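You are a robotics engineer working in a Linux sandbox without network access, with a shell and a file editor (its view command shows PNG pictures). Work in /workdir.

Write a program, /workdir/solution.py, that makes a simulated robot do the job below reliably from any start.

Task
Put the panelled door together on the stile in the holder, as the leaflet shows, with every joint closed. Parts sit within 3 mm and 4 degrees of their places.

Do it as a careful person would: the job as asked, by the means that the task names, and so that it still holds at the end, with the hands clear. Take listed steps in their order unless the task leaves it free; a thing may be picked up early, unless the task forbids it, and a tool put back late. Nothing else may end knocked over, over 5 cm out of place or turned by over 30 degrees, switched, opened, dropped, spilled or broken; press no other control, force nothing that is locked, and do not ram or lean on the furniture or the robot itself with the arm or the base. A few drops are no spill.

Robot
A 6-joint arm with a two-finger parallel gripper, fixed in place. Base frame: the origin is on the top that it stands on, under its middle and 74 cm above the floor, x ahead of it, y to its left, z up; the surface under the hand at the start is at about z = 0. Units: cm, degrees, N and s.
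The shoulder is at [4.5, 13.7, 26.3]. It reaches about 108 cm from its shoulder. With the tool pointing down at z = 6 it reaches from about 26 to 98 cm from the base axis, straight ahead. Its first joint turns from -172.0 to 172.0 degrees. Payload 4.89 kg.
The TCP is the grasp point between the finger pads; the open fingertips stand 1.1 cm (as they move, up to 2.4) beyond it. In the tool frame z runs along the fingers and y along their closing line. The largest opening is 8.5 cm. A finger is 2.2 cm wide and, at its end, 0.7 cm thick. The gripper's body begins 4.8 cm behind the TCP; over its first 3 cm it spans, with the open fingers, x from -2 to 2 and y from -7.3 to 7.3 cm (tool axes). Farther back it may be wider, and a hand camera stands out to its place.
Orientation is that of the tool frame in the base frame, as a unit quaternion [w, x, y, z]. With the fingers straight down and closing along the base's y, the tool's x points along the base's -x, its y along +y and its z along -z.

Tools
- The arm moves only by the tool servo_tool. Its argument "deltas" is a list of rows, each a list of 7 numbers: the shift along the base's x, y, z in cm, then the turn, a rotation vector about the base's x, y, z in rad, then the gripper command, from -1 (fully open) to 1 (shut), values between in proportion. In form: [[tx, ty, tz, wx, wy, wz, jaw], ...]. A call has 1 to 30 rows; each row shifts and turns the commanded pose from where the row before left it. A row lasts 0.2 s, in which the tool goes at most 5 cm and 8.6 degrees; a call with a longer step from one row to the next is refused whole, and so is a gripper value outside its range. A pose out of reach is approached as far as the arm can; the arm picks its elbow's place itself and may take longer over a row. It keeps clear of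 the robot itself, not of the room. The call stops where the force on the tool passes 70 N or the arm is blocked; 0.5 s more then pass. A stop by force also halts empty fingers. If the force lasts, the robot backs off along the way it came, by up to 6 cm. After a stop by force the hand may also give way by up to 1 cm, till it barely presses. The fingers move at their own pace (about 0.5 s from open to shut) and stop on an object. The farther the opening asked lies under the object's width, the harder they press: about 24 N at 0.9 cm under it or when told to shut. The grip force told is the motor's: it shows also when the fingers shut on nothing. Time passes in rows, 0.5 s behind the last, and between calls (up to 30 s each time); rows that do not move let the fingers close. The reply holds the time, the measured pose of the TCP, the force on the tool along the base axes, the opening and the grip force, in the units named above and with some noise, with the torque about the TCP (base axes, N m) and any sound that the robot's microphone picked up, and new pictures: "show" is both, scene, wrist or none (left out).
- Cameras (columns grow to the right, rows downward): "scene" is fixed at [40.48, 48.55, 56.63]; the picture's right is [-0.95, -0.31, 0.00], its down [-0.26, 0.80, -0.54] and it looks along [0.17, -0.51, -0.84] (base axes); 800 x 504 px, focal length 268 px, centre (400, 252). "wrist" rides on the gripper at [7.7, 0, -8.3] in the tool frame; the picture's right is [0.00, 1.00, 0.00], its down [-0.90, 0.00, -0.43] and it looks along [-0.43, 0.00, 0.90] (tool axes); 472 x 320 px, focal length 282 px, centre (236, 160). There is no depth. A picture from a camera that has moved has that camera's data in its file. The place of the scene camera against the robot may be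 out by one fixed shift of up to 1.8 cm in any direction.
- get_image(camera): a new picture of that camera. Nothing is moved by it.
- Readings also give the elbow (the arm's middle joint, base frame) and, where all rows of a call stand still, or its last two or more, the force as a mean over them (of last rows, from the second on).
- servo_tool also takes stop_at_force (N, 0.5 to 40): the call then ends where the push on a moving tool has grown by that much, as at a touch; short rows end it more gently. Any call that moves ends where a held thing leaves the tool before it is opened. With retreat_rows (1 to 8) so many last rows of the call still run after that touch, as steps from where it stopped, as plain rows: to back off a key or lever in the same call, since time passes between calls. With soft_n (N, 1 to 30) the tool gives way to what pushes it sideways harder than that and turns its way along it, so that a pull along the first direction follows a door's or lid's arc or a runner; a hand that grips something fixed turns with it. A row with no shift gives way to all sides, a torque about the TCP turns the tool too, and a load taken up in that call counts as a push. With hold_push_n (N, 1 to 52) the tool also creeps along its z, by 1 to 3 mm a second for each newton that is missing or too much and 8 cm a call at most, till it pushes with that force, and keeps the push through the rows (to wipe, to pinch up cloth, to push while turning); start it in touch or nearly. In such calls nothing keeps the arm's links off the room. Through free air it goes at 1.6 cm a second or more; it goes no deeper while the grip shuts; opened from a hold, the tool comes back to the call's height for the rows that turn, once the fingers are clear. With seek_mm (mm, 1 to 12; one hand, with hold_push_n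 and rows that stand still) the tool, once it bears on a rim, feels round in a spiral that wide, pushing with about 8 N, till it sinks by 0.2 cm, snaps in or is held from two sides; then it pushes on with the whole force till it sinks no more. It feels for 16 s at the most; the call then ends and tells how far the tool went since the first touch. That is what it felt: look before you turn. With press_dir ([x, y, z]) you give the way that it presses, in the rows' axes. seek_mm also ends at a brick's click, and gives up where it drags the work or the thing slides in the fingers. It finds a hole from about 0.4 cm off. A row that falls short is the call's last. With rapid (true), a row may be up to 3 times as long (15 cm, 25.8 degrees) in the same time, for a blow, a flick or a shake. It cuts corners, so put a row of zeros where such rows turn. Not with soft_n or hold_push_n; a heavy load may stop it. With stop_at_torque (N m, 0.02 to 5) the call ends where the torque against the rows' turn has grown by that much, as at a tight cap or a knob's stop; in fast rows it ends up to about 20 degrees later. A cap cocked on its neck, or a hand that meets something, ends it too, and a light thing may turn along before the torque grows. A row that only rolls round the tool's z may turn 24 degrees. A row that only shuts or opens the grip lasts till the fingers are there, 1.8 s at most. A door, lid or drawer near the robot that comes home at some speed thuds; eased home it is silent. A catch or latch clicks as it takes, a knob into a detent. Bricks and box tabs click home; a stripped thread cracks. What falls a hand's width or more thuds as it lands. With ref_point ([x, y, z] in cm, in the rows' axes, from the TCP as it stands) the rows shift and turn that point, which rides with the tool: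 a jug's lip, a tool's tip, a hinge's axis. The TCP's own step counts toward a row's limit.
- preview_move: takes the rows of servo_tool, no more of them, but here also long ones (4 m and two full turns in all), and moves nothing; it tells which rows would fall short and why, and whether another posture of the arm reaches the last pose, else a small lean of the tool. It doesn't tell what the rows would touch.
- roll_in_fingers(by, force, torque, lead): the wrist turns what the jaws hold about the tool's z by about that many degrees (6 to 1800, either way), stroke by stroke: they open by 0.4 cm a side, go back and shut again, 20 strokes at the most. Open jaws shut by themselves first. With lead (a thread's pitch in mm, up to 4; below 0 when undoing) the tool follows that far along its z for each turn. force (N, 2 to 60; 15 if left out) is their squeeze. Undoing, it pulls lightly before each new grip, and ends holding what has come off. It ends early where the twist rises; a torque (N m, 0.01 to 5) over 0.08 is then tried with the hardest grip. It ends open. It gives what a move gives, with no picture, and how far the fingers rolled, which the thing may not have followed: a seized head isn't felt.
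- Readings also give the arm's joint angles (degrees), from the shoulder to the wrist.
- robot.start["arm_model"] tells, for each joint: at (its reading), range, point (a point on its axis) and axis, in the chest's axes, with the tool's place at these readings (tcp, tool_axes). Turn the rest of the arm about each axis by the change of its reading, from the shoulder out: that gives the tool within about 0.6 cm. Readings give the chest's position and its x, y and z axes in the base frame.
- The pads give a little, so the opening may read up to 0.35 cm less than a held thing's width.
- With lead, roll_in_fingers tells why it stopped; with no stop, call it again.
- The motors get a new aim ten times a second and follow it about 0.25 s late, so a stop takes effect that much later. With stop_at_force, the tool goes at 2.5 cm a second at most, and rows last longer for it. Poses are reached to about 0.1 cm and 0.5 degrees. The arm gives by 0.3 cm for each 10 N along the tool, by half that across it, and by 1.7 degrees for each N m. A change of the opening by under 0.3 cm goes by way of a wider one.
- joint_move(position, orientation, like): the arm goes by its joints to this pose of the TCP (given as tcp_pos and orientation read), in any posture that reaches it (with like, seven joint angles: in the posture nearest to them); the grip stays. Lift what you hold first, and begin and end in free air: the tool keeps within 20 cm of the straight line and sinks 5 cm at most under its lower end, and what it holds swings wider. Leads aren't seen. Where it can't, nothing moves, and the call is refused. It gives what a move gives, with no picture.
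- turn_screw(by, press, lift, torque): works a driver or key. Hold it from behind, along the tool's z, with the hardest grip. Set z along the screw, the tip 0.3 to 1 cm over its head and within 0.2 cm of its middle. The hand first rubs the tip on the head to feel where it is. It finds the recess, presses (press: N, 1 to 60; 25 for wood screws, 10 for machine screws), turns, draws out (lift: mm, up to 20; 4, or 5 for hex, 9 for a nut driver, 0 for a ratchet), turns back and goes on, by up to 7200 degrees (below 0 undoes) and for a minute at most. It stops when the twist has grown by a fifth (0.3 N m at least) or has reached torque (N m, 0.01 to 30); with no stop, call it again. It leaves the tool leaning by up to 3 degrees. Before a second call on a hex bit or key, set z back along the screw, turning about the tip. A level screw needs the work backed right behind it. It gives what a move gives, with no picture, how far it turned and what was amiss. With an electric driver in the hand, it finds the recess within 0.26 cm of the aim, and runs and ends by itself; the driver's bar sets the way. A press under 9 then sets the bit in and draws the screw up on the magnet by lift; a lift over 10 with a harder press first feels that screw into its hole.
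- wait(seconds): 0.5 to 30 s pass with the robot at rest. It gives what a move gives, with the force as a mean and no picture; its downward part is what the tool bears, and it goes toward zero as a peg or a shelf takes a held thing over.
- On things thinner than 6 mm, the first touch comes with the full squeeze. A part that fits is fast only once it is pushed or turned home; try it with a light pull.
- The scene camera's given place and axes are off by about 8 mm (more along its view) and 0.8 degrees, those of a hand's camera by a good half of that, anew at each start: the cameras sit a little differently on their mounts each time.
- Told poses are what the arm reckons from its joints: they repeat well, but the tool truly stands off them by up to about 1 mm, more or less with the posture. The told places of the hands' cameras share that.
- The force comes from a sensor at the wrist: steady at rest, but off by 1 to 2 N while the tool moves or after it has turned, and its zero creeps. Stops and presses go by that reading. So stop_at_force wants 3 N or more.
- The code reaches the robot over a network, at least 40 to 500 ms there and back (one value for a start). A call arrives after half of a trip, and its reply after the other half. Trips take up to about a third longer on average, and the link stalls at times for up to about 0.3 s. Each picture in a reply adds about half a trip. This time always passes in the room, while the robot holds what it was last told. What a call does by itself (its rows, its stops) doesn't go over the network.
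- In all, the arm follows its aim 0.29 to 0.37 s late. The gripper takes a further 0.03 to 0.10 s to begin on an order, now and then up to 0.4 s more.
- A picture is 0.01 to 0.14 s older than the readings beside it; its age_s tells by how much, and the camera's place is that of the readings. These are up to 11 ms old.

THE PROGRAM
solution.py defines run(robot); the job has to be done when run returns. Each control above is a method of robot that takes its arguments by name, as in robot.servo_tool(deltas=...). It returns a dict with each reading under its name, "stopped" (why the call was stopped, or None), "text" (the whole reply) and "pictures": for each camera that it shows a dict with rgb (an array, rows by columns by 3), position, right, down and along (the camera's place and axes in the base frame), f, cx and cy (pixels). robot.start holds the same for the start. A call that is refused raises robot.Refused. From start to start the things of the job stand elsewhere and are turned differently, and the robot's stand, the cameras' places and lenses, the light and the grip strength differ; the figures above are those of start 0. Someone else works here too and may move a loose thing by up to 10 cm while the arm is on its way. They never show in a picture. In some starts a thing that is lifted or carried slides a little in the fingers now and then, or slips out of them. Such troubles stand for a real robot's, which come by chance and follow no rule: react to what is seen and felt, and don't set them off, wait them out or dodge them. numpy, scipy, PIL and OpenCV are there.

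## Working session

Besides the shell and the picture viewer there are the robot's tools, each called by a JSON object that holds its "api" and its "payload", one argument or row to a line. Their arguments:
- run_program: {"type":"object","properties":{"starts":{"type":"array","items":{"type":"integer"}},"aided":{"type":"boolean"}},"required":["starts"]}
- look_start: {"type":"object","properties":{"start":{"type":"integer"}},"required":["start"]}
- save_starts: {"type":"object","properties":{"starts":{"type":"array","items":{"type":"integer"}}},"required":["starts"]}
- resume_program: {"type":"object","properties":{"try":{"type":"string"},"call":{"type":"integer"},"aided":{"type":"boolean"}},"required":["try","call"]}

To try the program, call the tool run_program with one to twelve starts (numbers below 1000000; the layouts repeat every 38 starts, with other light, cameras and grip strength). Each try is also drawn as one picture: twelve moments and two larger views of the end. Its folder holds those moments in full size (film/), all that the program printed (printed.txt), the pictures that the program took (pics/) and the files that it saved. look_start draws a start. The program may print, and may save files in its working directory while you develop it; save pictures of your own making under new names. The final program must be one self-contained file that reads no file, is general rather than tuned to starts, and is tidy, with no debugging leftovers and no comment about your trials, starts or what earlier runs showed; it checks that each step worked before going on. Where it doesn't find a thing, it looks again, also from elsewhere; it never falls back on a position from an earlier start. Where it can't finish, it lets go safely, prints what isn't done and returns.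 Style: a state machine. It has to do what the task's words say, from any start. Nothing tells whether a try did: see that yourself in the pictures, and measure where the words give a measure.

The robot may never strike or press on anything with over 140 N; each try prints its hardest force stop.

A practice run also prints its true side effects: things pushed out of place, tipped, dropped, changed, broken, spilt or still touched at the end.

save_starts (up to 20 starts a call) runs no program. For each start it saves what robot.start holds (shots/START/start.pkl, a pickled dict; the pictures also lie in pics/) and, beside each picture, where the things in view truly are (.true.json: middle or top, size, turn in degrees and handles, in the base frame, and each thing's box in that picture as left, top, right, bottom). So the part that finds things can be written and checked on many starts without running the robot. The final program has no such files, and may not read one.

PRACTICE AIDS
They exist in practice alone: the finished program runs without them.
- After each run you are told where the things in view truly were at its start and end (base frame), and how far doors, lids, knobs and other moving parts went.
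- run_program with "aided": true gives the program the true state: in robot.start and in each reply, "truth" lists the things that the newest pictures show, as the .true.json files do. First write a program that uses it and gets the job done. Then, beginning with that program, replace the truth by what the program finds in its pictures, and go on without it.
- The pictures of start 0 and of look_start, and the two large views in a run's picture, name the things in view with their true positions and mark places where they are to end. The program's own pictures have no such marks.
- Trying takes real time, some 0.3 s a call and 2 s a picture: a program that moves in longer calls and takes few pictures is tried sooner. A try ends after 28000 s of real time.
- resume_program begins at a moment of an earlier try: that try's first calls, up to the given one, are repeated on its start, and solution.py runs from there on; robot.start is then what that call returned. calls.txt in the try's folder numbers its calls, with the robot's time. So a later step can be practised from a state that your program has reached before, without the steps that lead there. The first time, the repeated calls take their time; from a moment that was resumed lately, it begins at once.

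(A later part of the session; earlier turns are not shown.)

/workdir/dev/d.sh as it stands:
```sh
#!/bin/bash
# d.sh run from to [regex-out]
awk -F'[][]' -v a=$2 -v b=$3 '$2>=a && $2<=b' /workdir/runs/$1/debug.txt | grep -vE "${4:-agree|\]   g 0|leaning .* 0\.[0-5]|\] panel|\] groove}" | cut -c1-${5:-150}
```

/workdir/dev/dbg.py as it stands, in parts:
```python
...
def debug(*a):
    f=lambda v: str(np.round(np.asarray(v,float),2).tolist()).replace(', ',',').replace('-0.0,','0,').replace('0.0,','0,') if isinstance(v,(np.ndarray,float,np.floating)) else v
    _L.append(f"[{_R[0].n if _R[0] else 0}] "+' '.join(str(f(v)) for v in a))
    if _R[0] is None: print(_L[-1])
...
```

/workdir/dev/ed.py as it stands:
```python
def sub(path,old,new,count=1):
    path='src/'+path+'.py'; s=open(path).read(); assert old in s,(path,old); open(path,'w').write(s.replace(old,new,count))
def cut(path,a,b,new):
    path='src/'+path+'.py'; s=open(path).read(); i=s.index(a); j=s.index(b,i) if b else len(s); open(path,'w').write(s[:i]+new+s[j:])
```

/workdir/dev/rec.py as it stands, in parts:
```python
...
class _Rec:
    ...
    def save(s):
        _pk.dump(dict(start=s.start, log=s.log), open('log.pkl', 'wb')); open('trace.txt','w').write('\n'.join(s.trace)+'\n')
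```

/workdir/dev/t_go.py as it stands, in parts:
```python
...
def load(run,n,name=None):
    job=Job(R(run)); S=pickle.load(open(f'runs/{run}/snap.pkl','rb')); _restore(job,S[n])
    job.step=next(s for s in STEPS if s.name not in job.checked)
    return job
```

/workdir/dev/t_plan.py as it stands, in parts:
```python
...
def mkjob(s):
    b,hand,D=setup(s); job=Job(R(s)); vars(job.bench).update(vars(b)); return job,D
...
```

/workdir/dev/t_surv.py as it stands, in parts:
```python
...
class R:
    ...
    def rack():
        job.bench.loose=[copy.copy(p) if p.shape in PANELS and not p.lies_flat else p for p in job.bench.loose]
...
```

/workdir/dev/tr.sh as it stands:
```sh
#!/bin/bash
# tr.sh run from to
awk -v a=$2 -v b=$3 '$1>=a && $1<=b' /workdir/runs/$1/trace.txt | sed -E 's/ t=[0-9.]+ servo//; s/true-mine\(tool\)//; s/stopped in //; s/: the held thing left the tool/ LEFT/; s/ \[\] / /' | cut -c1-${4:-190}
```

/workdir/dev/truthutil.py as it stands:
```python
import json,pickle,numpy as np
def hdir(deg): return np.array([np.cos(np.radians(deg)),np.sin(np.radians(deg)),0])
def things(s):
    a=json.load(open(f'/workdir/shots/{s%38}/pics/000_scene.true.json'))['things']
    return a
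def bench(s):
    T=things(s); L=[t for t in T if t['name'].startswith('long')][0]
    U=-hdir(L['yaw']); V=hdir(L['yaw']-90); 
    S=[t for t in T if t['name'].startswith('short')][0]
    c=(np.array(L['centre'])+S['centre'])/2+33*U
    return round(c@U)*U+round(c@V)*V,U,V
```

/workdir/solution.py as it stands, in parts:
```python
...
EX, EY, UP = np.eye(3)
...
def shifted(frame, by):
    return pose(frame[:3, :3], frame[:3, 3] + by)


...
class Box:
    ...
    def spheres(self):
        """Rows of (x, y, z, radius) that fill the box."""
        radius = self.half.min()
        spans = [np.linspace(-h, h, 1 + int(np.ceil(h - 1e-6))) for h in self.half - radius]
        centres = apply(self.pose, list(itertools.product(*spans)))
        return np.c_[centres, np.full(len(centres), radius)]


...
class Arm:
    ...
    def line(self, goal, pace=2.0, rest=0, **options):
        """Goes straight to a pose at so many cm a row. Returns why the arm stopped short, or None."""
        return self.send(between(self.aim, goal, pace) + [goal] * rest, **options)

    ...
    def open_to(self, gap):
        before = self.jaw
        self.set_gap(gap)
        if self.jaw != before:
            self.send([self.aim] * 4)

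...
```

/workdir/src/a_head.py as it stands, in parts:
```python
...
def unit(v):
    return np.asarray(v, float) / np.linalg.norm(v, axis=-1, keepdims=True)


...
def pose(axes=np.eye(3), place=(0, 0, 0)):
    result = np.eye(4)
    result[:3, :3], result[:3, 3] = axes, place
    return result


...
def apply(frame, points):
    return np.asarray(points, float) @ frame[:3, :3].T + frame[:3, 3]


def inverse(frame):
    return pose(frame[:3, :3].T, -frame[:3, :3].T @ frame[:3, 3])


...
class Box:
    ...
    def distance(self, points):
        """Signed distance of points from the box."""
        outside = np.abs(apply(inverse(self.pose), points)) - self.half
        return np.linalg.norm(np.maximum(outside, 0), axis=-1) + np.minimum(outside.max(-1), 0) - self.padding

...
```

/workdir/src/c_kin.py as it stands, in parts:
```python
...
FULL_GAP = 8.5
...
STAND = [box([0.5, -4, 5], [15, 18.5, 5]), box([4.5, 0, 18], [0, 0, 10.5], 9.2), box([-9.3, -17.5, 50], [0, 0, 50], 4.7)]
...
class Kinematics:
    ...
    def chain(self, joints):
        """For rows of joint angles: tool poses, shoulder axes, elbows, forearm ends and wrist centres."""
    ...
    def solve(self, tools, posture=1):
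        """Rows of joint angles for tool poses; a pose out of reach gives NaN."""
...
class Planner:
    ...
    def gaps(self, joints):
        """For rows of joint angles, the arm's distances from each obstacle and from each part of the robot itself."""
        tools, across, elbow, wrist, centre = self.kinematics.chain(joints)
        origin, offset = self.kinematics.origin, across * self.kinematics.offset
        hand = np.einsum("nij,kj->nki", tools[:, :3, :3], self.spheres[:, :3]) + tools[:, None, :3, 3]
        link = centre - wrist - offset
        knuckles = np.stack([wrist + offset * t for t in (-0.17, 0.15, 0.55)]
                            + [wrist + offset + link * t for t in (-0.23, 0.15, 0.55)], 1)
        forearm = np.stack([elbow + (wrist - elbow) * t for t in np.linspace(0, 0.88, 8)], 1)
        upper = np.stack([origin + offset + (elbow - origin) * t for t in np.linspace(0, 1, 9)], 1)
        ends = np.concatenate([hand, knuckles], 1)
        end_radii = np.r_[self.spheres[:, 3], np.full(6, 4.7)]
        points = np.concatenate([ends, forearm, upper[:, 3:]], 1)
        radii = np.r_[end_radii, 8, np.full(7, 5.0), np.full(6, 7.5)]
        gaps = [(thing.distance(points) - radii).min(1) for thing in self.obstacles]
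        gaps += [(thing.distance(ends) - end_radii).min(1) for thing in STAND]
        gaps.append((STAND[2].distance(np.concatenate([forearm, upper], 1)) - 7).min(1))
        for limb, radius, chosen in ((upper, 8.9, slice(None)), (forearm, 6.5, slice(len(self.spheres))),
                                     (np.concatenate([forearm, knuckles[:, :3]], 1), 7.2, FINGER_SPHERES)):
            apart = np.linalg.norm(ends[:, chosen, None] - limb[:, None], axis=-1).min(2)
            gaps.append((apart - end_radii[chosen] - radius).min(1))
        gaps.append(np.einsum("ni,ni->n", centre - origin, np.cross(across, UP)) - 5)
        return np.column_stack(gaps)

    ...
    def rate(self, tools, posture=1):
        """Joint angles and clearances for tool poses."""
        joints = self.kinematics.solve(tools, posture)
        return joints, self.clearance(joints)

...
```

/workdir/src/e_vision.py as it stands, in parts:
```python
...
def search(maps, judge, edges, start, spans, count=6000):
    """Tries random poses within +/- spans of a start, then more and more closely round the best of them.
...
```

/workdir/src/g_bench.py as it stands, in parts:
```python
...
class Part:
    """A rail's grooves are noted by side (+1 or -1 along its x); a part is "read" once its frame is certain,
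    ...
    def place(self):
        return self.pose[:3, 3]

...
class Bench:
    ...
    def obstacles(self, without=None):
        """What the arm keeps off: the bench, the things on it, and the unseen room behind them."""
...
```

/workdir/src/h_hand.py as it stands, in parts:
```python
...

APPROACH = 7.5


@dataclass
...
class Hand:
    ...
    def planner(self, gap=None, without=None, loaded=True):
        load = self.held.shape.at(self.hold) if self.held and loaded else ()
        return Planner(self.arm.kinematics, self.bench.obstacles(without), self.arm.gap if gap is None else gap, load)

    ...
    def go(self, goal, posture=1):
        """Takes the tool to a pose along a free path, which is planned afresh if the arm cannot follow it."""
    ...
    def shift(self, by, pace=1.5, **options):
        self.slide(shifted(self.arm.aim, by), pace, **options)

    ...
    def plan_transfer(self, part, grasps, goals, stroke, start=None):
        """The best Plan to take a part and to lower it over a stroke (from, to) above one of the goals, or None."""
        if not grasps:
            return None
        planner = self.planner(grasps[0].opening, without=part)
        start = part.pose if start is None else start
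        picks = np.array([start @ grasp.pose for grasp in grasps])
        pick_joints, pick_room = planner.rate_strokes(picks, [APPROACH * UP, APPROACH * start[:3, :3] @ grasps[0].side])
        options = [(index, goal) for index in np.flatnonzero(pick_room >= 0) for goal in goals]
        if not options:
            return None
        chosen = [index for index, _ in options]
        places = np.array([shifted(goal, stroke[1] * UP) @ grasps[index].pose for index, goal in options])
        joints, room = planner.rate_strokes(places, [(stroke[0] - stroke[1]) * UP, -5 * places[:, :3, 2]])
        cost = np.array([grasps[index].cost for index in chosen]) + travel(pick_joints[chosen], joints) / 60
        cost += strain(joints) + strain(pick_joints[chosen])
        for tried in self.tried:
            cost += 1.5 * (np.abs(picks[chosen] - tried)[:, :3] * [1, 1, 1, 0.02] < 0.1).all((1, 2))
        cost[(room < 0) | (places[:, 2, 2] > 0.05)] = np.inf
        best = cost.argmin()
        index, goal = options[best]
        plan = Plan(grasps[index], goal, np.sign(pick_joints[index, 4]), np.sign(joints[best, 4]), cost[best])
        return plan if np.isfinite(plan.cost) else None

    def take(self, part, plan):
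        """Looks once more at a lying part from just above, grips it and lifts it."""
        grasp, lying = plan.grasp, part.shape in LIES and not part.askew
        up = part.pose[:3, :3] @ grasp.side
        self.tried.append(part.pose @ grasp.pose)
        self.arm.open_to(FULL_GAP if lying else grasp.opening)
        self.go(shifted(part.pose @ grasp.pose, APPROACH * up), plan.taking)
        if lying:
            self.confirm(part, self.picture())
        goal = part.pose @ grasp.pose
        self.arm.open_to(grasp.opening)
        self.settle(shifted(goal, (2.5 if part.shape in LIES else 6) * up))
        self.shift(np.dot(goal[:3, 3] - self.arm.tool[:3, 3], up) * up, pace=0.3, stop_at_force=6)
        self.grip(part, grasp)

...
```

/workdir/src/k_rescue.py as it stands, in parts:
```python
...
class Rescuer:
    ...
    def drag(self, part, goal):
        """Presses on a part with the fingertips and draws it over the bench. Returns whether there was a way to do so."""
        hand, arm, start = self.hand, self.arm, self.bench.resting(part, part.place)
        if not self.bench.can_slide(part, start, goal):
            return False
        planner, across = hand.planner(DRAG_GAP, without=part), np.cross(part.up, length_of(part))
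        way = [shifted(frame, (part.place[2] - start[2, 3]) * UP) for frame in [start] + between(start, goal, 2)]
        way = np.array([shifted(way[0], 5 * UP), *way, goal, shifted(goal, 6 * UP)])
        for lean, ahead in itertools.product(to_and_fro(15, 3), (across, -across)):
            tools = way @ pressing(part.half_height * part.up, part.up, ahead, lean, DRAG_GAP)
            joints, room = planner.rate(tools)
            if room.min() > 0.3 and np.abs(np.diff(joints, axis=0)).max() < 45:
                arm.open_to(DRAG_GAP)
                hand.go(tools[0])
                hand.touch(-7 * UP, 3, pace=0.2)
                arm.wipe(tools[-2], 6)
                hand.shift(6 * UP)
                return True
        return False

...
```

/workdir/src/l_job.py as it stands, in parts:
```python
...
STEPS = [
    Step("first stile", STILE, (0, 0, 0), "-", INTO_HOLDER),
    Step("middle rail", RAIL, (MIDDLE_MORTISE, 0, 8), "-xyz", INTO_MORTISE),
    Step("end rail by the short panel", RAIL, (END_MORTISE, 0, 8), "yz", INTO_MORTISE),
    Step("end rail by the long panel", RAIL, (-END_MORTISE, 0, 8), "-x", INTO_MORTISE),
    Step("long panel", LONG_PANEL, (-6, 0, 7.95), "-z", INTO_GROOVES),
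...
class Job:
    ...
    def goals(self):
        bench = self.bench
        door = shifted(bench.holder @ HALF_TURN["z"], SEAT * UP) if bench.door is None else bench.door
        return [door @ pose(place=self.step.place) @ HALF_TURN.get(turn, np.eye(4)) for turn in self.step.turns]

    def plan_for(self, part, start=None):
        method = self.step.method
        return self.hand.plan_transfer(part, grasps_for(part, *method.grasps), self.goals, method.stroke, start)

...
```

```bash
cd /workdir && grep -n "hardest" runs/043_start25/trace.txt | head -2 | cut -c1-330; grep -c hardest runs/04[03]_start*/trace.txt | grep -v ':0'; dev/tr.sh 043_start25 76 96 230; dev/d.sh 043_start25 626 3000 'agree|\]   g |leaning .* 0\.[0-5]|\] panel|\] groove|look at|== (choose|survey)|parts|fallen' 150 | head -50
```

```text
133:133 t=363.5 servo 9 [6] p=[38.54,20.73,2.7] F=[-0.5,-0.4,-0.1] M=[0.05,-0.05,-0.02] g=5.04/0.0 ['the forearm leant on something,up to 60 N','hardest press of base,trunk or arm so far: 60 N'] 
134:134 t=365.4 servo 4 [] p=[38.5,20.72,2.7] F=[-0.7,0.2,-0.4] M=[0.06,-0.04,-0.01] g=4.11/0.3 ['the forearm leant on something,up to 66 N','hardest press of base,trunk or arm so far: 66 N'] 
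runs/040_start36/trace.txt:460
runs/043_start25/trace.txt:1362
76 get_image {'camera': 'wrist'}
77 4 p=[14.11,-5.83,44.97] F=[-2.5,-2.8,-1.3] M=[0.31,-0.46,-0.24] g=5.01/0.0  
78 21 p=[48.53,11.3,12.83] F=[-5.0,-5.4,-1.8] M=[0.49,-1.07,-0.01] g=5.01/0.1  
79 5 p=[48.55,11.18,7.86] F=[-4.2,-5.2,-0.8] M=[0.46,-0.94,0.0] g=5.01/0.1  
80 2 p=[48.66,11.14,7.86] F=[-4.4,-5.5,-1.2] M=[0.51,-0.98,-0.01] g=5.01/0.1  
81 2 p=[48.64,11.14,7.86] F=[-4.9,-5.1,-1.4] M=[0.47,-1.04,0.0] g=5.01/0.1  
82 9 [6] p=[48.7,11.14,5.33] F=[-0.2,-0.1,-0.2] M=[0.0,-0.03,-0.01] g=5.01/0.1  
83 4 p=[48.7,11.15,5.33] F=[0.3,-0.1,-0.3] M=[0.01,0.04,0.01] g=4.08/0.1  
84 4 p=[48.7,11.15,5.35] F=[0.1,0.3,0.9] M=[0.17,-0.03,0.06] g=3.99/41.7  
85 5 p=[48.65,11.17,7.33] F=[0.4,-0.6,-3.1] M=[0.08,0.07,-0.02] g=3.99/41.8  =[-0.0,0.06,-0.16] y-139.0 t90 z[4.9,7.0]
86 4 p=[48.68,11.14,12.84] F=[0.3,-0.6,-2.3] M=[0.08,0.04,-0.01] g=3.99/41.8  =[-0.0,0.02,-0.15] y-139.0 t90 z[10.4,12.5]
87 30 p=[39.51,35.59,10.48] F=[5.1,4.1,-0.9] M=[-0.32,1.06,0.02] g=3.99/41.3  =[-0.08,-0.02,0.79] y28.0 t89 z[7.0,9.3]
88 8 p=[35.84,40.01,9.88] F=[5.6,5.4,-0.2] M=[-0.46,1.21,0.02] g=3.99/41.2  =[-0.03,-0.05,0.79] y62.0 t89 z[6.5,8.6]
89 4 p=[35.79,40.05,5.87] F=[6.3,5.3,-0.2] M=[-0.44,1.31,0.02] g=3.99/41.8  =[-0.06,0.02,0.78] y62.0 t89 z[2.5,4.6]
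90 2 p=[36.03,40.07,5.95] F=[5.8,5.8,-0.6] M=[-0.54,1.23,0.01] g=3.99/41.7  =[-0.07,-0.04,0.76] y62.0 t89 z[2.6,4.7]
91 2 p=[35.89,40.01,5.96] F=[6.0,5.4,-0.4] M=[-0.47,1.28,0.03] g=3.99/41.7  =[-0.08,0.01,0.87] y63.0 t89 z[2.5,4.8]
92 26 [5] p=[35.9,40.02,3.34] F=[-1.0,-1.0,0.2] M=[0.48,-0.2,0.07] g=3.99/41.1 ['row 16: force'] =[-0.07,0.02,0.85] y63.0 t89 z[0.0,2.0]
93 4 p=[35.9,40.02,3.34] F=[-0.2,-0.1,0.1] M=[0.01,-0.04,-0.01] g=5.25/0.0  
94 8 p=[35.96,40.02,10.85] F=[0.3,-0.2,0.3] M=[0.04,0.03,-0.02] g=5.25/0.1  
95 4 p=[35.96,40.02,10.84] F=[0.1,-0.3,0.8] M=[0.05,0.02,-0.02] g=8.52/0.1  
96 21 p=[24.56,-7.04,30.52] F=[-1.2,-0.8,-0.6] M=[0.13,-0.2,-0.07] g=8.52/0.1  
[626] == join long panel
[630] hover 0 off [0.03,-0.02,16.82] [-0.08,0.26,-0.21] true [0,-0.02,17.9] 0
[652] felt in 0 off [0.02,0.04,14.36] [-0.08,0.26,-0.21] true [-0.07,0.05,15.4] 0
[680] felt in 0 off [-0.37,0.02,11.87] [-0.33,-2.52,-0.32] true [-0.49,0.05,12.9] 3
[689] seat 3 off [0.09,-0.01,0.52] [-0.09,0.51,-0.21] true [0.29,-0.02,1.8] 13
[691] == press long panel
[697] press 0 0.03 0.0
[698] == accept long panel
[703] == take short panel 9.38 -1.0 1.0 [0.26,0,-0.97]
[713] gripped 1.41
[715] == join short panel
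[720] hover 0 off [-0.02,-0.1,16.73] [-0.26,0.21,0.03] true [0.06,-0.09,16.8] 0
[742] felt in 0 off [-0.04,-0.02,14.23] [-0.26,0.21,0.03] true [0.13,-0.02,14.3] 0
[865] TROUBLE the short panel does not find its way in
[865] == recover short panel
[903] == take short panel 10.39 -1.0 1.0 [0.26,0,-0.97]
[912] gripped 1.41
[914] == join short panel
[919] hover 0 off [-0.08,0.03,16.85] [0.15,-0.02,-0.03] true [0.41,-0.02,16.7] 4
[965] felt in 4 off [-0.49,-0.06,14.29] [-0.26,-0.12,-0.04] true [0.06,-0.09,14.2] 4
[1099] TROUBLE the short panel does not find its way in
[1099] == recover short panel
[1139] == take short panel 11.36 -1.0 1.0 [0.37,0,-0.93]
[1149] gripped 1.47
[1151] == join short panel
[1156] hover 0 off [0.04,0.07,16.81] [0.19,-0.12,0.22] true [0.63,0.05,15.9] 6
[1211] felt in 6 off [-0.68,0.03,14.29] [0.19,-0.12,0.22] true [-0.08,0.05,13.4] 6
[1337] TROUBLE the short panel does not find its way in
[1337] == recover short panel
[1378] == rearrange short panel
[1378] TROUBLE the arm cannot get at the short panel
[1378] == recover short panel
[1409] == feel_for_part short panel
[1418] press 0 -1.53 0.0
[1419] TROUBLE the short panel was not found
[1419] == recover short panel
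[1453] == rearrange short panel
[1453] TROUBLE the arm cannot get at the short panel
[1453] == recover short panel
[1474] == rearrange short panel
[1474] TROUBLE the arm cannot get at the short panel
[1474] == recover short panel
[1497] == rearrange short panel
[1497] TROUBLE the arm cannot get at the short panel
[1497] == recover short panel
[1520] == rearrange short panel
[1520] TROUBLE the arm cannot get at the short panel
[1520] == recover short panel
[1551] == feel_for_part short panel
[1560] press 0 -1.56 0.0
```

```bash
cd /workdir && cat dev/t_go.py dev/base.py | head -60; dev/tr.sh 043_start25 126 137 230; python3 - <<'E'
import pickle
L=pickle.load(open('runs/043_start25/log.pkl','rb'))
for e in L['log']:
    if 126<=e['n']<=137: print(e['n'],e['last']['joint angles'],e['last']['tcp_pos'],e['last']['orientation'])
E
```

```text
import sys,os,pickle,glob,json,time
sys.path.insert(0,'dev')
exec(''.join(open(f).read() for f in sorted(glob.glob('src/[a-y]_*.py')))+open('dev/dbg.py').read())
class R:
    def __init__(s,run): s.start=pickle.load(open(f'runs/{run}/log.pkl','rb'))['start']
def load(run,n,name=None):
    job=Job(R(run)); S=pickle.load(open(f'runs/{run}/snap.pkl','rb')); _restore(job,S[n])
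    job.step=next(s for s in STEPS if s.name not in job.checked)
    return job
import numpy as np, cv2, pickle
from scipy.spatial.transform import Rotation as Rot
CAM=np.array([7.7,0,-8.3]); 
def unit(v): v=np.asarray(v,float); return v/np.linalg.norm(v)
def q2R(q): return Rot.from_quat([q[1],q[2],q[3],q[0]]).as_matrix()
def R2q(R): x,y,z,w=Rot.from_matrix(R).as_quat(); return [float(w),float(x),float(y),float(z)]
def rot(ax,deg): return Rot.from_rotvec(unit(ax)*np.radians(deg)).as_matrix()
def hdir(deg): return np.array([np.cos(np.radians(deg)),np.sin(np.radians(deg)),0])
UP=np.array([0,0,1.])
def frame_zx(z,x):
    z=unit(z); x=unit(x-z*np.dot(x,z)); return np.column_stack([x,np.cross(z,x),z])
class Arm:
    def __init__(s,robot):
        s.robot=robot; s.r=robot.start; s.jaw=-1.; s.log=[]
    @property
    def p(s): return np.array(s.r['tcp_pos'],float)
    @property
    def R(s): return q2R(s.r['orientation'])
    def servo(s,rows,**k):
        s.r=s.robot.servo_tool(deltas=[[float(v) for v in r] for r in rows],**k); return s.r
    def move(s,p=None,R=None,jaw=None,step=4.,turn=8.,tail=0,**k):
        if jaw is not None: s.jaw=jaw
        p=s.p if p is None else np.asarray(p,float); R=s.R if R is None else R
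        d=p-s.p; w=Rot.from_matrix(R@s.R.T).as_rotvec()
        n=int(max(1,np.ceil(np.linalg.norm(d)/step),np.ceil(np.degrees(np.linalg.norm(w))/turn)))
        rows=[[*(d/n),*(w/n),s.jaw]]*n+[[0]*6+[s.jaw]]*tail
        for i in range(0,len(rows),30):
            s.servo(rows[i:i+30],**k)
            if s.r['stopped']: print('STOP',s.r['stopped']); break
        return s.r
    def look(s,target,view,dist,up,name=''):
        view=unit(view); 
        a=np.radians(25.43)
        upv=unit(up-view*np.dot(up,view))  # picture's up
        z=np.cos(a)*view+np.sin(a)*upv; x=-np.sin(a)*view+np.cos(a)*upv
        R=frame_zx(z,x); p=np.asarray(target)-view*dist-R@CAM
        s.move(p,R,tail=1)
        print(name,'want',p.round(2),'got',s.p,s.r['joint angles'])
        return s.snap(name)
    def snap(s,name='',cam='wrist'):
        r=s.robot.get_image(camera=cam); pic=r['pictures'][cam]; 
        s.log.append((name,pic,r.get('truth'),s.p,s.R)); return pic
    def save(s): pickle.dump(s.log,open('log.pkl','wb'))
def wrap(a): return (a+180)%360-180
R0=np.diag([-1.,1,-1])
LO=np.array([-170,-95,2,-66,-170,-175.]); HI=np.array([170,112,164,273,170,175.])
B=np.array([6,0,26.3]); A2,A3,D4,D5,D6=42.5,39.2,13.4,10.,24.21
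def fk(q):
    R1=rot(UP,q[0]); Y=(0,1,0)
    e=rot(Y,q[1])@[0,0,A2]; w1=e+rot(Y,q[1]+q[2])@[0,0,A3]; Rp=rot(Y,q[1]+q[2]-q[3])
    wc=w1+[0,D4,0]+Rp@[D5,0,0]
126 get_image {'camera': 'wrist'}
127 29 p=[38.21,20.9,10.09] F=[-2.8,-4.8,-1.1] M=[0.26,-0.73,-0.04] g=8.52/0.0  
128 get_image {'camera': 'wrist'}
129 4 p=[38.22,20.91,10.1] F=[-2.7,-5.0,-1.2] M=[0.29,-0.72,-0.02] g=5.04/0.1  
130 5 p=[38.23,20.81,5.1] F=[-2.9,-5.1,-1.1] M=[0.31,-0.73,-0.01] g=5.04/0.0  
131 2 p=[38.35,20.77,5.1] F=[-3.1,-4.9,-0.9] M=[0.25,-0.74,-0.04] g=5.04/0.0  
132 2 p=[38.37,20.72,5.09] F=[-3.1,-4.8,-0.9] M=[0.23,-0.73,-0.06] g=5.04/0.0  
133 9 [6] p=[38.54,20.73,2.7] F=[-0.5,-0.4,-0.1] M=[0.05,-0.05,-0.02] g=5.04/0.0 ['the forearm leant on something,up to 60 N','hardest press of base,trunk or arm so far: 60 N'] 
134 4 p=[38.5,20.72,2.7] F=[-0.7,0.2,-0.4] M=[0.06,-0.04,-0.01] g=4.11/0.3 ['the forearm leant on something,up to 66 N','hardest press of base,trunk or arm so far: 66 N'] 
135 4 p=[39.02,20.69,3.82] F=[-0.2,-0.1,-0.8] M=[0.08,-0.07,-0.03] g=3.99/41.9 ['the forearm leant on something,up to 71 N','hardest press of base,trunk or arm so far: 71 N','stops so far: 1','row 1: the arm was blocked (forearm o
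136 5 p=[39.06,20.71,5.81] F=[-0.4,-0.1,-3.2] M=[0.12,-0.09,-0.04] g=3.99/41.6 ['hardest press of base,trunk or arm so far: 71 N','stops so far: 1'] =[1.04,0.06,-0.59] y-120.0 t90 z[3.1,5.1]
137 4 p=[39.04,20.69,11.37] F=[-0.4,-0.2,-3.0] M=[0.11,-0.1,-0.05] g=3.99/41.6 ['hardest press of base,trunk or arm so far: 71 N','stops so far: 1'] =[1.06,-0.02,-0.63] y-120.0 t90 z[8.7,10.7]
126 [25.1, 15.1, 0.0, 109.4, 106.9, 71.5, 44.9] [38.74, 38.62, 20.25] [-0.215, 0.192, 0.957, 0.044]
128 [-18.8, 22.1, 0.0, 136.6, -10.2, -46.1, -74.4] [38.21, 20.9, 10.09] [-0.191, 0.8, 0.462, 0.332]
```

```bash
cd /workdir && sed -n 135p runs/043_start25/trace.txt | cut -c150-500; python3 - <<'E'
exec(open('dev/t_go.py').read())
job=load('043_start25',126)
h=job.hand; k=h.arm.kinematics
T=pose(Rotation.from_quat(np.roll([-0.191, 0.8, 0.462, 0.332],-1)).as_matrix(),[38.4,20.72,2.7])
for z in (10,5.1,4,2.7):
    T[2,3]=z
    q=k.solve(T,-1); print(q.round(1)); P=h.planner(5.0); g=P.gaps(q)[0]; print(g[-8:].round(1), g[:-8].round(1))
tools,across,elbow,wrist,centre=k.chain(q); print(k.origin,elbow,wrist,centre)
E
```

```text
 press of base,trunk or arm so far: 71 N','stops so far: 1','stopped in row 1: the arm was blocked (forearm on something outside)'] 
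[[-19.1  22.5 136.4 -10.3 -46.  -74.8]]
[15.6 10.6 34.2 21.3  3.9  3.4 14.1 15.6] [ 7.9  7.9  9.2 11.2 12.2 14.9 23.  23.4 30.9 31.8 38.5 38.1  6.   8.4
 17.4 24.3 25.5 26.7]
[[-19.1  31.7 136.4  -1.1 -46.  -74.8]]
[13.6 10.6 34.2 24.3  4.7  3.9 14.1 15.6] [ 3.   4.3  4.4  6.4  8.7 11.4 21.9 22.2 30.1 30.9 37.9 37.4  1.3  5.4
 14.9 22.5 25.4 26.7]
[[-19.1  33.8 136.3   0.9 -46.  -74.8]]
[13.1 10.6 34.2 24.3  4.9  4.  14.1 15.6] [ 1.9  3.6  3.4  5.3  7.9 10.6 21.8 22.1 30.  30.8 37.8 37.3  0.5  4.6
 14.4 22.1 25.5 26.7]
[[-19.1  36.3 136.    3.1 -46.  -74.8]]
[12.5 10.6 34.2 24.3  5.3  4.1 14.1 15.6] [ 0.6  2.9  2.1  4.1  7.1  9.8 21.8 22.  30.  30.7 37.8 37.3  0.4  3.8
 13.8 21.7 25.7 26.7]
[ 5.990e+00 -1.000e-02  2.629e+01] [[29.7870575  -8.26711648 60.52861949]] [[34.70460474 -9.9734098  21.66949068]] [[29.81643607  5.9016668  19.80196154]]
```

```bash
cd /workdir && for d in runs/0[234]*_start*; do [ -f $d/debug.txt ] || continue; grep -q injected $d/debug.txt && continue; n=$(grep -c '== join' $d/debug.txt); s=$(grep -B40 'slipped out' $d/debug.txt | grep -E '== (take|join|scoop|rearr|upend)|slipped' | sed -E 's/^\[[0-9]+\] //; s/ [-0-9][-0-9. ]+\[.*//' | grep -B1 slipped | grep '==' | sed 's/== //; s/end rail by the/e/' | tr '\n' ';'); [ -n "$s" ] && echo "$(basename $d) joins=$n $s"; done | cut -c1-200
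```

```text
032_start10 joins=8 join e short panel;
032_start12 joins=6 join short panel;
032_start6 joins=7 join middle rail;take short panel;
032_start8 joins=6 join short panel;
040_start17 joins=7 join e long panel;
040_start18 joins=11 join e short panel;take e long panel;join long panel;take closing stile;
040_start21 joins=7 take closing stile;join closing stile;
040_start3 joins=8 take first stile;take e short panel;take closing stile;take closing stile;join closing stile;
```

```bash
cd /workdir && cat dev/where.py | head -30; python3 - <<'E'
exec(open('dev/t_go.py').read())
import re
for run,name in (('032_start12','short'),('032_start6','short'),('032_start8','short'),('040_start18','long')):
    dbg=open(f'runs/{run}/debug.txt').read()
    n=int(re.search(r'\[(\d+)\] TROUBLE the %s panel slipped'%name,dbg).group(1))
    L=pickle.load(open(f'runs/{run}/log.pkl','rb'))['log']
    tr=[l for l in open(f'runs/{run}/trace.txt') if l.startswith(f'{n} ')][0]
    p=eval(re.search(r'p=(\[.*?\])',tr).group(1))
    for e in L:
        if e['n']>n and e['truth']:
            t=[t for t in e['truth'] if name in t['name'] and 'panel' in t['name'] and 'rail' not in t['name']]
            if t: 
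                H=inverse(e['holder']); print(run,n,'hand',apply(H,p).round(1),'->',e['n'],t[0]['name'],apply(H,t[0]['centre']).round(1),t[0]['tilt'],t[0]['foot_top_z']); break
E
```

```text
exec(open('dev/ov.py').read())
# where.py out name run:callmax ...
ims=[]
for a in sys.argv[2:]:
    r,n,name=a.split(':'); C=[]
    for e in load(r):
        if e['cam']=='wrist' and int(n)-32<e['n']<=int(n):
            for t in e['truth']:
                if name in t['name']:
                    v=viewof(e); C.append((np.linalg.norm(v.project(np.array(t['centre']))-[236,130]),e['n'],v,t))
    C.sort(key=lambda c:c[0]); print(a,len(C),C and (C[0][3]['centre'],C[0][3]['tilt'],apply(inverse(e['holder']),C[0][3]['centre']).round(1)))
    for _,n,v,t in C[:2]: ims.append(draw(v,RAIL,pose(place=t['centre']),z=1.5,size=(200,150),label=f'{r[-2:]} #{n}',marks=False))
mont(ims,4,sys.argv[1])
032_start12 354 hand [ -3.9 -10.8  33.8] -> 361 short walnut panel [-11.1 -17.    0.8] 90 [0.0, 1.4]
032_start6 303 hand [-32.6   4.6  20.4] -> 309 short walnut panel [-33.8   5.    8.6] 6 [1.8, 15.3]
032_start8 378 hand [ -3.5 -10.6  34.4] -> 384 short walnut panel [ -8.4 -12.5   0.8] 90 [0.0, 1.4]
040_start18 367 hand [-8.5 -7.6 29. ] -> 372 long walnut panel [-19.8 -15.7   0.7] 90 [0.0, 1.4]
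```

```bash
cd /workdir && cp -r src src_bak_043 && cat > dev/final.sh <<'E'
#!/bin/bash
# the clean build
cd /workdir; cat src/[a-y]_*.py | grep -vE '^\s*debug(_join|_gauge|_state)?\(' | python3 -c "import sys; print(sys.stdin.read().rstrip())" > solution.py
python3 -c "import solution"; grep -n debug solution.py; wc -l solution.py
E
chmod +x dev/final.sh; python3 - <<'E'
exec(open('dev/ed.py').read())
sub('src/h_hand.py','''        self.tried.append(part.pose @ grasp.pose)
        self.arm.open_to(FULL_GAP if lying else grasp.opening)
        self.go(shifted(part.pose @ grasp.pose, APPROACH * up), plan.taking)
        if lying:''','''        above = shifted(part.pose @ grasp.pose, APPROACH * up)
        roomy = self.planner(FULL_GAP).rate(above, plan.taking)[1][0] > 1.5
        self.arm.open_to(FULL_GAP if lying and roomy else grasp.opening)
        self.tried.append((above, UNREACHED_COST))
        self.go(above, plan.taking)
        self.tried[-1] = (above, TRIED_COST)
        if lying:''')
sub('src/h_hand.py','''        for tried in self.tried:
            cost += 1.5 * (np.abs(picks[chosen] - tried)[:, :3] * [1, 1, 1, 0.02] < 0.1).all((1, 2))''','''        for tried, extra in self.tried:
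            cost += extra * (np.abs(picks[chosen] - tried)[:, :3] * [1, 1, 1, 0.01] < 0.1).all((1, 2))''')
sub('src/h_hand.py','''APPROACH = 7.5
''','''APPROACH = 7.5
TRIED_COST, UNREACHED_COST = 1.5, 6  # added to a grasp that has failed once
''')
sub('src/c_kin.py','''        radii = np.r_[end_radii, 8, np.full(7, 5.0), np.full(6, 7.5)]''','''        radii = np.r_[self.spheres[:, 3], 6.5, 6.5, np.full(4, 5.7), 9, np.full(7, 6.0), np.full(6, 8.5)]''')
sub('src/k_rescue.py','''                hand.shift(6 * UP)
                return True''','''                arm.line(shifted(arm.aim, 2 * UP), pace=0.5)
                hand.shift(5 * UP)
                return True''')
sub('src/l_job.py','''            hand.shift(6 * UP)
        return self.survey''','''            arm.line(arm.aim @ pose(place=-6 * UP), pace=1.0)
        return self.survey''')
E
cat dev/t_plan.py; (time python3 dev/t_plan.py $(seq 0 18) > /tmp/p1.txt) 2>&1 | grep real & python3 dev/t_plan.py $(seq 19 37) > /tmp/p2.txt; wait; cat /tmp/p1.txt /tmp/p2.txt | cut -c1-170
```

```text
import sys,os,pickle,glob,json,time
sys.path.insert(0,'dev')
exec(''.join(open(f).read() for f in sorted(glob.glob('src/[a-y]_*.py')))+open('dev/dbg.py').read())
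import truthutil as tu
def allthings(s):
    T=tu.things(s); W=json.load(open(f'/workdir/shots/{s%38}/pics/000_wrist.true.json'))['things']
    for w in W:
        if not any(np.allclose(w['centre'],t['centre'],atol=.3) for t in T): T.append(w)
    return T
class R:
    def __init__(s,n): s.start=pickle.load(open(f'shots/{n}/start.pkl','rb'))
def setup(s):
    c,U,V=tu.bench(s); b=Bench(); b.holder=pose(np.c_[U,V,UP],c); b.surveyed=True
    b.rack=b.holder@pose(place=[-33,0,0]); D=shifted(b.holder@HALF_TURN['z'],SEAT*UP)
    for t in allthings(s):
        Z=rotation(UP,t['yaw']); n=t['name']
        if n=='leaflet': b.leaflet=pose(Z,[*t['centre'][:2],0])
        elif 'rail' in n: b.loose.append(Part(RAIL,pose(Z@FLAT,t['centre']),read=True,grooves={1:True,-1:'twin' in n}))
        elif 'panel' in n: b.loose.append(Part(LONG_PANEL if 'long' in n else SHORT_PANEL,pose(Z,t['centre'])))
        elif t['centre'][2]>3: b.fitted['first stile']=Part(STILE,D)
        else:
            P=pose(Z@(FLAT if t['tilt']>45 else np.eye(3)),t['centre'])
            if t['tilt']>45 and P[:3,2]@V<0: P=P@HALF_TURN['x']
            b.loose.append(Part(STILE,P))
    if b.leaflet is None: b.leaflet=b.holder@pose(rotation(UP,180),[24,-25,0])
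    return b,Hand(R(s),b),D
def mkjob(s):
    b,hand,D=setup(s); job=Job(R(s)); vars(job.bench).update(vars(b)); return job,D
if __name__=='__main__':
  for s in map(int,sys.argv[1:]) if sys.argv[1:] else range(38):
   for flip in (0,1):
    job,D=mkjob(s); b=job.bench; out=[]; t0=time.time(); K=job.hand.arm.kinematics
    for p in b.loose:
        if flip and p.shape is RAIL: p.pose=p.pose@HALF_TURN['y']
    for st in STEPS:
        if st.name in b.fitted: continue
        job.step=st
        c=[p for p in b.loose if p.shape is st.shape and (st.shape is not RAIL or p.grooves[-1]==(st.name=='middle rail'))]
        if st.shape is STILE: c=sorted(c,key=lambda p:p.lies_flat)[:1]
        if not c: out.append('?'); continue
        if flip and st.shape is not RAIL: b.loose.remove(c[0]); b.fitted[st.name]=Part(st.shape,job.goals[0]); continue
        o=[(p,job.plan_for(p)) for p in c]
        p,pl=min(o,key=lambda x:x[1].cost if x[1] else 999)
        b.loose.remove(p)
        if pl:
            T=pl.goal@pl.grasp.pose; z=T[:3,2]@b.holder[:3,:3]
            P=Planner(K,b.obstacles(),pl.grasp.width,p.shape.at(inverse(pl.grasp.pose)))
            a=K.solve(shifted(p.pose@pl.grasp.pose,APPROACH*UP),pl.taking)[0]; e=K.solve(shifted(T,st.method.stroke[0]*UP),pl.setting)[0]
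            ok='' if P.path(a,e) is not None else '~' if P.path(a,e,0.8) is not None else '!!'
            out.append(f"{'t'*int(pl.taking<0)}{'s'*int(pl.setting<0)}{pl.cost:.0f}{ok}"+(f"@{pl.grasp.pose[0,3]:.0f}" if st is STEPS[-1] else ''))
        else: out.append('NONE')
        b.fitted[st.name]=Part(st.shape,job.goals[0])
    print(*(['|'] if flip else [s,':']),*out,end='\n' if flip else ' ')
real	0m47.947s
0 : 1 8 1 2 t9 7@-3 | 1 8 1
1 : 0 1 8 1 1 t8 9@-4 | 1 8 2
2 : 1 5 2 1 2 8@-4 | 1 7 NONE
3 : NONE 1 6 5 1 2 8@-4 | 1 7 1
4 : 1 9 1 2 t9 7@-3 | 1 8 1
5 : 1 8 1 2 t9 7@-3 | 1 8 1
6 : 1 8 1 1 t9 7@-3 | 1 s8 1
7 : 1 1 5 1 1 5 8@-3 | 1 5 1
8 : 0 1 8 1 2 t9 7@-3 | 1 8 1
9 : 0 1 4 1 1 4 8@-3 | 1 4 1
10 : 1 5 1 1 2 8@-4 | 1 7 1
11 : 4 1 1 1 1 t9 7@-3 | 1 1 1
12 : 0 1 8 1 2 t9 7@-3 | 1 8 1
13 : 1 8 1 1 t9 7@-3 | 1 s8 1
14 : 1 1 5 1 1 2 9@-4 | 1 7 1
15 : 0 1 8 1 1 t9 7@-3 | 1 s8 2
16 : 1 5 1 1 2 8@-4 | 1 6 1
17 : 1 1 1 1 2 8@-3 | 1 1 1
18 : NONE 1 8 1 1 t8 9@-4 | 1 8 1
19 : NONE 1 1 1 2 7@-3 | NONE 1 1
20 : 0 1 s9 1 1 t9 7@-3 | 1 8 2
21 : 1 8 1 1 t9 7@-3 | 1 8 1
22 : 1 1 5 1 1 2 8@-4 | 1 6 1
23 : 1 6 5 1 2 9@-4 | 1 7 1
24 : 1 1 1 1 1 2 8@-3 | 1 1 1
25 : 0 1 s9 1 2 t9 7@-3 | 1 8 1
26 : 1 8 2 2 t9 7@-3 | 1 8 1
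27 : 1 1 3 1 2 8@-3 | 1 1 4
28 : 1 1 1 1 1 t9 7@-3 | 1 1 1
29 : 1 1 5 1 1 5 7@-3 | 1 5 1
30 : 1 1 6 1 1 2 8@-4 | 1 6 1
31 : 1 1 1 1 2 7@-3 | 1 1 1
32 : 1 6 1 1 2 9@-4 | 1 7 1
33 : 1 9 3 1 t8 9@-4 | 1 8 1
34 : 0 1 5 1 1 2 8@-4 | 1 7 1
35 : 2 8 1 1 t9 7@-3 | 2 8 1
36 : 1 1 NONE 1 1 6@-2 | 1 2 NONE
37 : 1 1 1 1 t9 7@-3 | 1 1 1Traceback (most recent call last):
  File "<stdin>", line 2, in <module>
  File "<string>", line 2, in sub
FileNotFoundError: [Errno 2] No such file or directory: 'src/src/h_hand.py.py'
```

```bash
cd /workdir && cat dev/ed.py; cat /tmp/p1.txt /tmp/p2.txt > /tmp/p_before.txt; python3 - <<'E'
exec(open('dev/ed.py').read())
sub('h_hand','''        self.tried.append(part.pose @ grasp.pose)
        self.arm.open_to(FULL_GAP if lying else grasp.opening)
        self.go(shifted(part.pose @ grasp.pose, APPROACH * up), plan.taking)
        if lying:''','''        above = shifted(part.pose @ grasp.pose, APPROACH * up)
        roomy = self.planner(FULL_GAP).rate(above, plan.taking)[1][0] > 1.5
        self.arm.open_to(FULL_GAP if lying and roomy else grasp.opening)
        self.tried.append((above, UNREACHED_COST))
        self.go(above, plan.taking)
        self.tried[-1] = (above, TRIED_COST)
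        if lying:''')
sub('h_hand','''        for tried in self.tried:
            cost += 1.5 * (np.abs(picks[chosen] - tried)[:, :3] * [1, 1, 1, 0.02] < 0.1).all((1, 2))''','''        for tried, extra in self.tried:
            cost += extra * (np.abs(picks[chosen] - tried)[:, :3] * [1, 1, 1, 0.01] < 0.1).all((1, 2))''')
sub('h_hand','''APPROACH = 7.5
''','''APPROACH = 7.5
TRIED_COST, UNREACHED_COST = 1.5, 6  # added to a grasp that has failed once
''')
sub('c_kin','''        radii = np.r_[end_radii, 8, np.full(7, 5.0), np.full(6, 7.5)]''','''        radii = np.r_[self.spheres[:, 3], 6.5, 6.5, np.full(4, 5.7), 9, np.full(7, 6.0), np.full(6, 8.5)]''')
sub('k_rescue','''                hand.shift(6 * UP)
                return True''','''                arm.line(shifted(arm.aim, 2 * UP), pace=0.5)
                hand.shift(5 * UP)
                return True''')
sub('l_job','''            hand.shift(6 * UP)
        return self.survey''','''            arm.line(arm.aim @ pose(place=-6 * UP), pace=1.0)
        return self.survey''')
E
cat > dev/plans.sh <<'E'
#!/bin/bash
cd /workdir; python3 dev/t_plan.py $(seq 0 18) > /tmp/p1.txt & python3 dev/t_plan.py $(seq 19 37) > /tmp/p2.txt; wait; cat /tmp/p1.txt /tmp/p2.txt > /tmp/p_now.txt; diff /tmp/p_before.txt /tmp/p_now.txt | grep '^>'
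E
chmod +x dev/plans.sh; dev/plans.sh
```

```text
def sub(path,old,new,count=1):
    path='src/'+path+'.py'; s=open(path).read(); assert old in s,(path,old); open(path,'w').write(s.replace(old,new,count))
def cut(path,a,b,new):
    path='src/'+path+'.py'; s=open(path).read(); i=s.index(a); j=s.index(b,i) if b else len(s); open(path,'w').write(s[:i]+new+s[j:])
> 2 : 1 5 4 1 2 8@-4 | 1 7 NONE
> 7 : 1 1 8 1 1 5 8@-3 | 1 5 1
> 13 : 1 8 1 1 t9 7@-3 | 1 8 1
> 14 : 1 1 5 1 1 2 s10@-2 | 1 7 1
> 16 : 1 5 2 1 2 8@-4 | 1 6 4
> 22 : 1 1 5 1 1 2 8@-4 | 1 7 1
> 23 : 1 6 4 1 2 9@-4 | 1 7 1
> 27 : 1 1 3 1 2 8@-3 | 1 1 NONE
> 32 : 1 6 1 1 2 s10@-2 | 1 7 1
> 34 : 0 1 5 1 1 2 s10@-2 | 1 7 1
```

```bash
cd /workdir && python3 - <<'E'
exec(open('dev/t_go.py').read())
job=load('043_start25',126)
st=job.hand.robot.start
print(st['pictures']['scene']['position'], st['chest position'])
b=job.bench
print(b.holder.round(2), b.rack[:3,3], b.leaflet[:3,3], [(p.shape.name,p.place.round(1)) for p in b.loose])
L=pickle.load(open('runs/043_start25/log.pkl','rb'))['log']
seen={}
for e in L:
    if 100<e['n']<185:
        for t in e['truth']:
            k=(t['name'],tuple(np.round(t['centre'],0)))
            if k not in seen: seen[k]=1; print(e['n'],t['name'],t['centre'],t['tilt'],t['foot_top_z'])
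E
grep -m2 -E 'leant|struck|hit|press of' runs/040_start36/trace.txt | cut -c1-400; ls runs/043_start25 runs/043_start25/film; grep -nE '^13[2-6] ' runs/043_start25/calls.txt | cut -c1-200
```

```text
[  5.7  -62.8   73.36] [-0.01, -0.01, 26.29]
[[ 0.71 -0.71  0.   47.4 ]
 [ 0.71  0.71  0.   12.06]
 [ 0.    0.    1.   -0.05]
 [ 0.    0.    0.    1.  ]] [ 24.10909598 -11.24335169  -0.04898846] [ 8.46654323e+01  1.12912907e+01 -4.89884632e-02] [('long panel', array([ 27.3, -14.5,   8.5])), ('short panel', array([20.9, -8. ,  8.5])), ('rail', array([67.2, 28.1,  1. ])), ('rail', array([70.4, 37.5,  1. ])), ('rail', array([80.7, 40.3,  1. ])), ('stile', array([38.8, 21.6,  1. ])), ('stile', array([36., 40.,  1.]))]
101 door stile [38.9, 21.6, 1.0] 90 [0.0, 2.0]
101 end rail [67.2, 28.1, 1.0] 90 [0.0, 2.0]
101 end rail [80.7, 40.3, 1.0] 90 [0.0, 2.0]
101 twin-grooved rail [70.4, 37.5, 1.0] 90 [0.0, 2.0]
101 long walnut panel [27.2, -14.5, 8.6] 0 [1.8, 15.3]
101 short walnut panel [20.9, -8.1, 8.6] 0 [1.8, 15.3]
101 door stile [35.9, 40.1, 1.0] 90 [0.0, 2.0]
124 leaflet [83.8, 12.1, 13.3] 0 [0.0, 26.5]
159 door stile [45.4, 6.5, 4.0] 90 [3.0, 5.0]
159 long walnut panel [27.4, -14.7, 8.6] 2 [1.8, 15.3]
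114 t=262.1 servo 29 [] p=[33.85,35.34,13.77] F=[-0.1,-0.8,0.5] M=[0.12,-0.02,-0.05] g=8.51/0.0 ['the wrist leant on something,up to 43 N','hardest press of base,trunk or arm so far: 39 N','stops so far: 1','stopped in row 12: the arm was blocked'] 
115 t=267.2 servo 21 [] p=[61.45,-18.66,31.07] F=[-1.0,-0.8,1.1] M=[0.12,-0.13,-0.04] g=8.51/0.0 ['hardest press of base,trunk or arm so far: 39 N','stops so far: 1'] 
runs/043_start25:
calls.txt
debug.txt
film
film.png
log.pkl
pics
printed.txt
snap.pkl
solution.py
trace.txt

runs/043_start25/film:
00_0s.png
01_81s.png
02_182s.png
03_399s.png
04_791s.png
05_1086s.png
06_1654s.png
07_2261s.png
08_2927s.png
09_3432s.png
10_4008s.png
11_4602s.png
132:132 359.6 s servo_tool
133:133 360.9 s servo_tool
134:134 363.5 s servo_tool
135:135 365.4 s servo_tool
136:136 367.3 s servo_tool
```

```bash
cd /workdir && python3 - <<'E'
from PIL import Image
import glob
fs=sorted(glob.glob('runs/043_start25/film/*.png'))
ims=[Image.open(f) for f in (fs[1],fs[2],fs[3],fs[4])]
print(ims[0].size)
w,h=ims[0].size
M=Image.new('RGB',(2*w,2*h))
for i,im in enumerate(ims): M.paste(im,((i%2)*w,(i//2)*h))
M.save('view/a.png')
E
```

```text
(640, 400)
```

View /workdir/view/a.png

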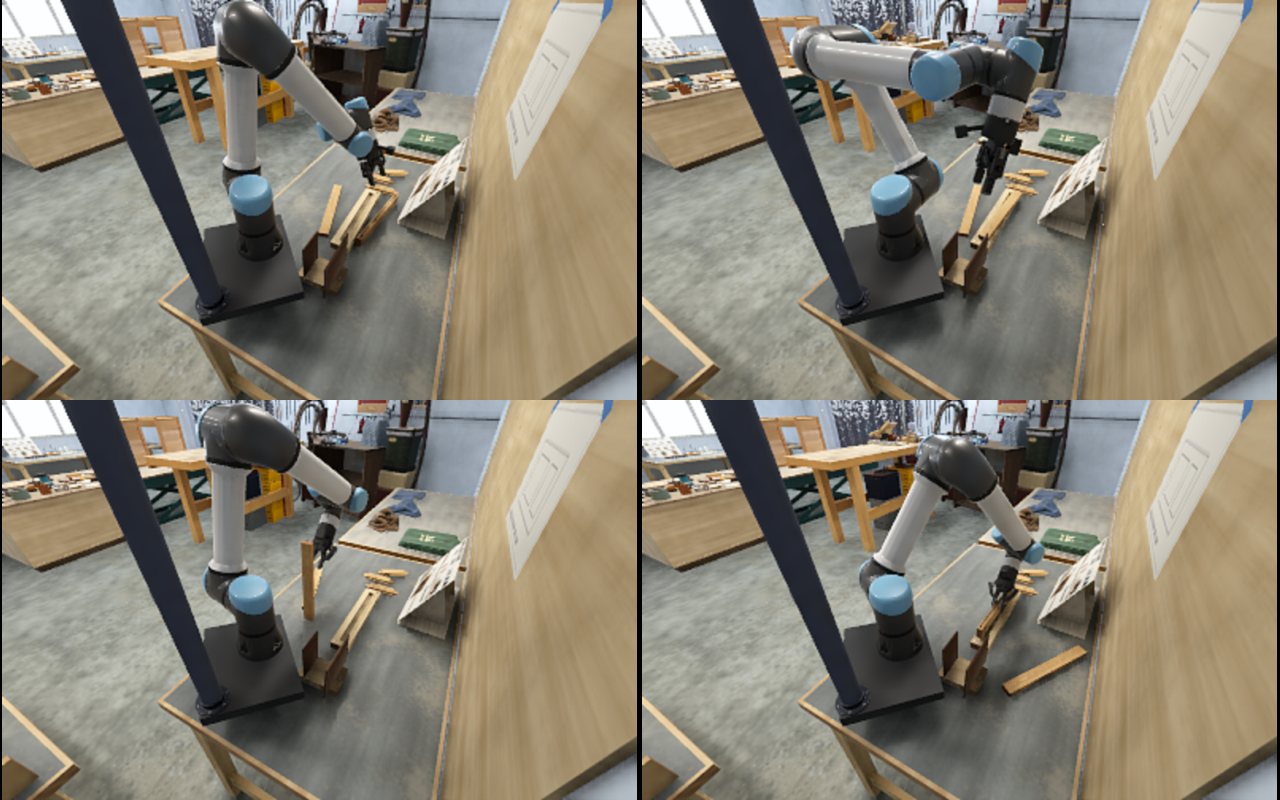

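```bash
cd /workdir && python3 - <<'E'
exec(open('dev/ed.py').read())
sub('c_kin','''        radii = np.r_[self.spheres[:, 3], 6.5, 6.5, np.full(4, 5.7), 9, np.full(7, 6.0), np.full(6, 8.5)]''','''        radii = np.r_[end_radii, 9, np.full(8, 6.0), np.full(6, 8.5)]''')
sub('c_kin','''        points = np.concatenate([ends, forearm, upper[:, 3:]], 1)''','''        points = np.concatenate([ends, forearm, (wrist + 0.07 * (wrist - elbow))[:, None], upper[:, 3:]], 1)''')
E
dev/plans.sh; dev/final.sh
```

```text
> 2 : 1 5 4 1 2 8@-4 | 1 7 NONE
> 7 : 1 1 6 1 1 5 8@-3 | 1 5 1
> 10 : 1 5 1 1 2 s10@-2 | 1 7 1
> 13 : 1 8 1 1 t9 7@-3 | 1 8 1
> 14 : 1 1 5 1 1 2 s10@-2 | 1 7 1
> 16 : 1 5 2 1 2 8@-4 | 1 6 4
> 18 : NONE 1 8 1 1 t8 11@-6 | 1 8 1
> 21 : 1 8 1 1 t9 s10@-2 | 1 8 1
> 22 : 1 1 5 1 1 2 8@-4 | 1 7 1
> 23 : 1 6 4 1 2 9@-4 | 1 7 1
> 30 : 1 1 6 1 1 2 s10@-2 | 1 6 1
> 32 : 1 6 1 1 2 s10@-2 | 1 7 1
> 34 : 0 1 5 1 1 2 s10@-2 | 1 7 1
2104 solution.py
```

```bash
cd /workdir && python3 - <<'E'
import sys; sys.argv=['x']
src=open('dev/t_plan.py').read().split("if __name__")[0].replace("src/[a-y]","src_bak_043/[a-y]")
exec(src)
for s in (10,14,21,30,32,34):
    job,D=mkjob(s); b=job.bench; K=job.hand.arm.kinematics
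    for st in STEPS[:-1]:
        job.step=st
        if st.name in b.fitted: continue
        c=[p for p in b.loose if p.shape is st.shape]
        b.loose.remove(sorted(c,key=lambda p:p.lies_flat)[0]); b.fitted[st.name]=Part(st.shape,job.goals[0])
    job.step=STEPS[-1]; p=b.loose[0]; pl=job.plan_for(p)
    for T,po in ((p.pose@pl.grasp.pose,pl.taking),(shifted(pl.goal@pl.grasp.pose,2.2*UP),pl.setting)):
        q=K.solve(T,po); _,_,e,w,c=K.chain(q)
        print(s,q.round(0),apply(inverse(b.holder),w).round(1),unit(w-e).round(2),min(o.distance(w)[0] for o in b.obstacles()+STAND).round(1))
E
```

```text
10 [[-32.  46.  95.  94. 116. -22.]] [[ 6.   1.1 25.4]] [[ 0.54 -0.33 -0.78]] 7.6
10 [[-23.  48.  78.  36. 151.  90.]] [[17.3  4.8 31.4]] [[ 0.74 -0.32 -0.59]] 13.0
14 [[-33.  42. 104. 100. 116. -23.]] [[ 0.9  2.3 25.3]] [[ 0.46 -0.31 -0.83]] 7.2
14 [[-23.  48.  78.  36. 151.  90.]] [[17.3  4.8 31.4]] [[ 0.74 -0.32 -0.59]] 13.0
21 [[ 64.  43.  96.  96. 104. -14.]] [[12.1  0.2 27.3]] [[ 0.28  0.58 -0.76]] 8.3
21 [[ 72.  41.  93.  44. 153.  90.]] [[16.4  6.7 31.4]] [[ 0.22  0.69 -0.69]] 13.7
30 [[-26.  49.  88.  87. 106. -13.]] [[11.8  4.2 25.7]] [[ 0.61 -0.3  -0.73]] 8.0
30 [[-23.  48.  78.  36. 151.  90.]] [[17.3  4.8 31.4]] [[ 0.74 -0.32 -0.59]] 13.0
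32 [[-34.  41. 105.  99. 113. -19.]] [[-0.   2.1 25.5]] [[ 0.45 -0.31 -0.84]] 6.9
32 [[-23.  48.  78.  36. 151.  90.]] [[17.3  4.8 31.4]] [[ 0.74 -0.32 -0.59]] 13.0
34 [[-27.  52.  81.  86. 114. -21.]] [[14.4  2.1 25.4]] [[ 0.65 -0.33 -0.69]] 6.5
34 [[-23.  48.  78.  36. 151.  90.]] [[17.3  4.8 31.4]] [[ 0.74 -0.32 -0.59]] 13.0
```

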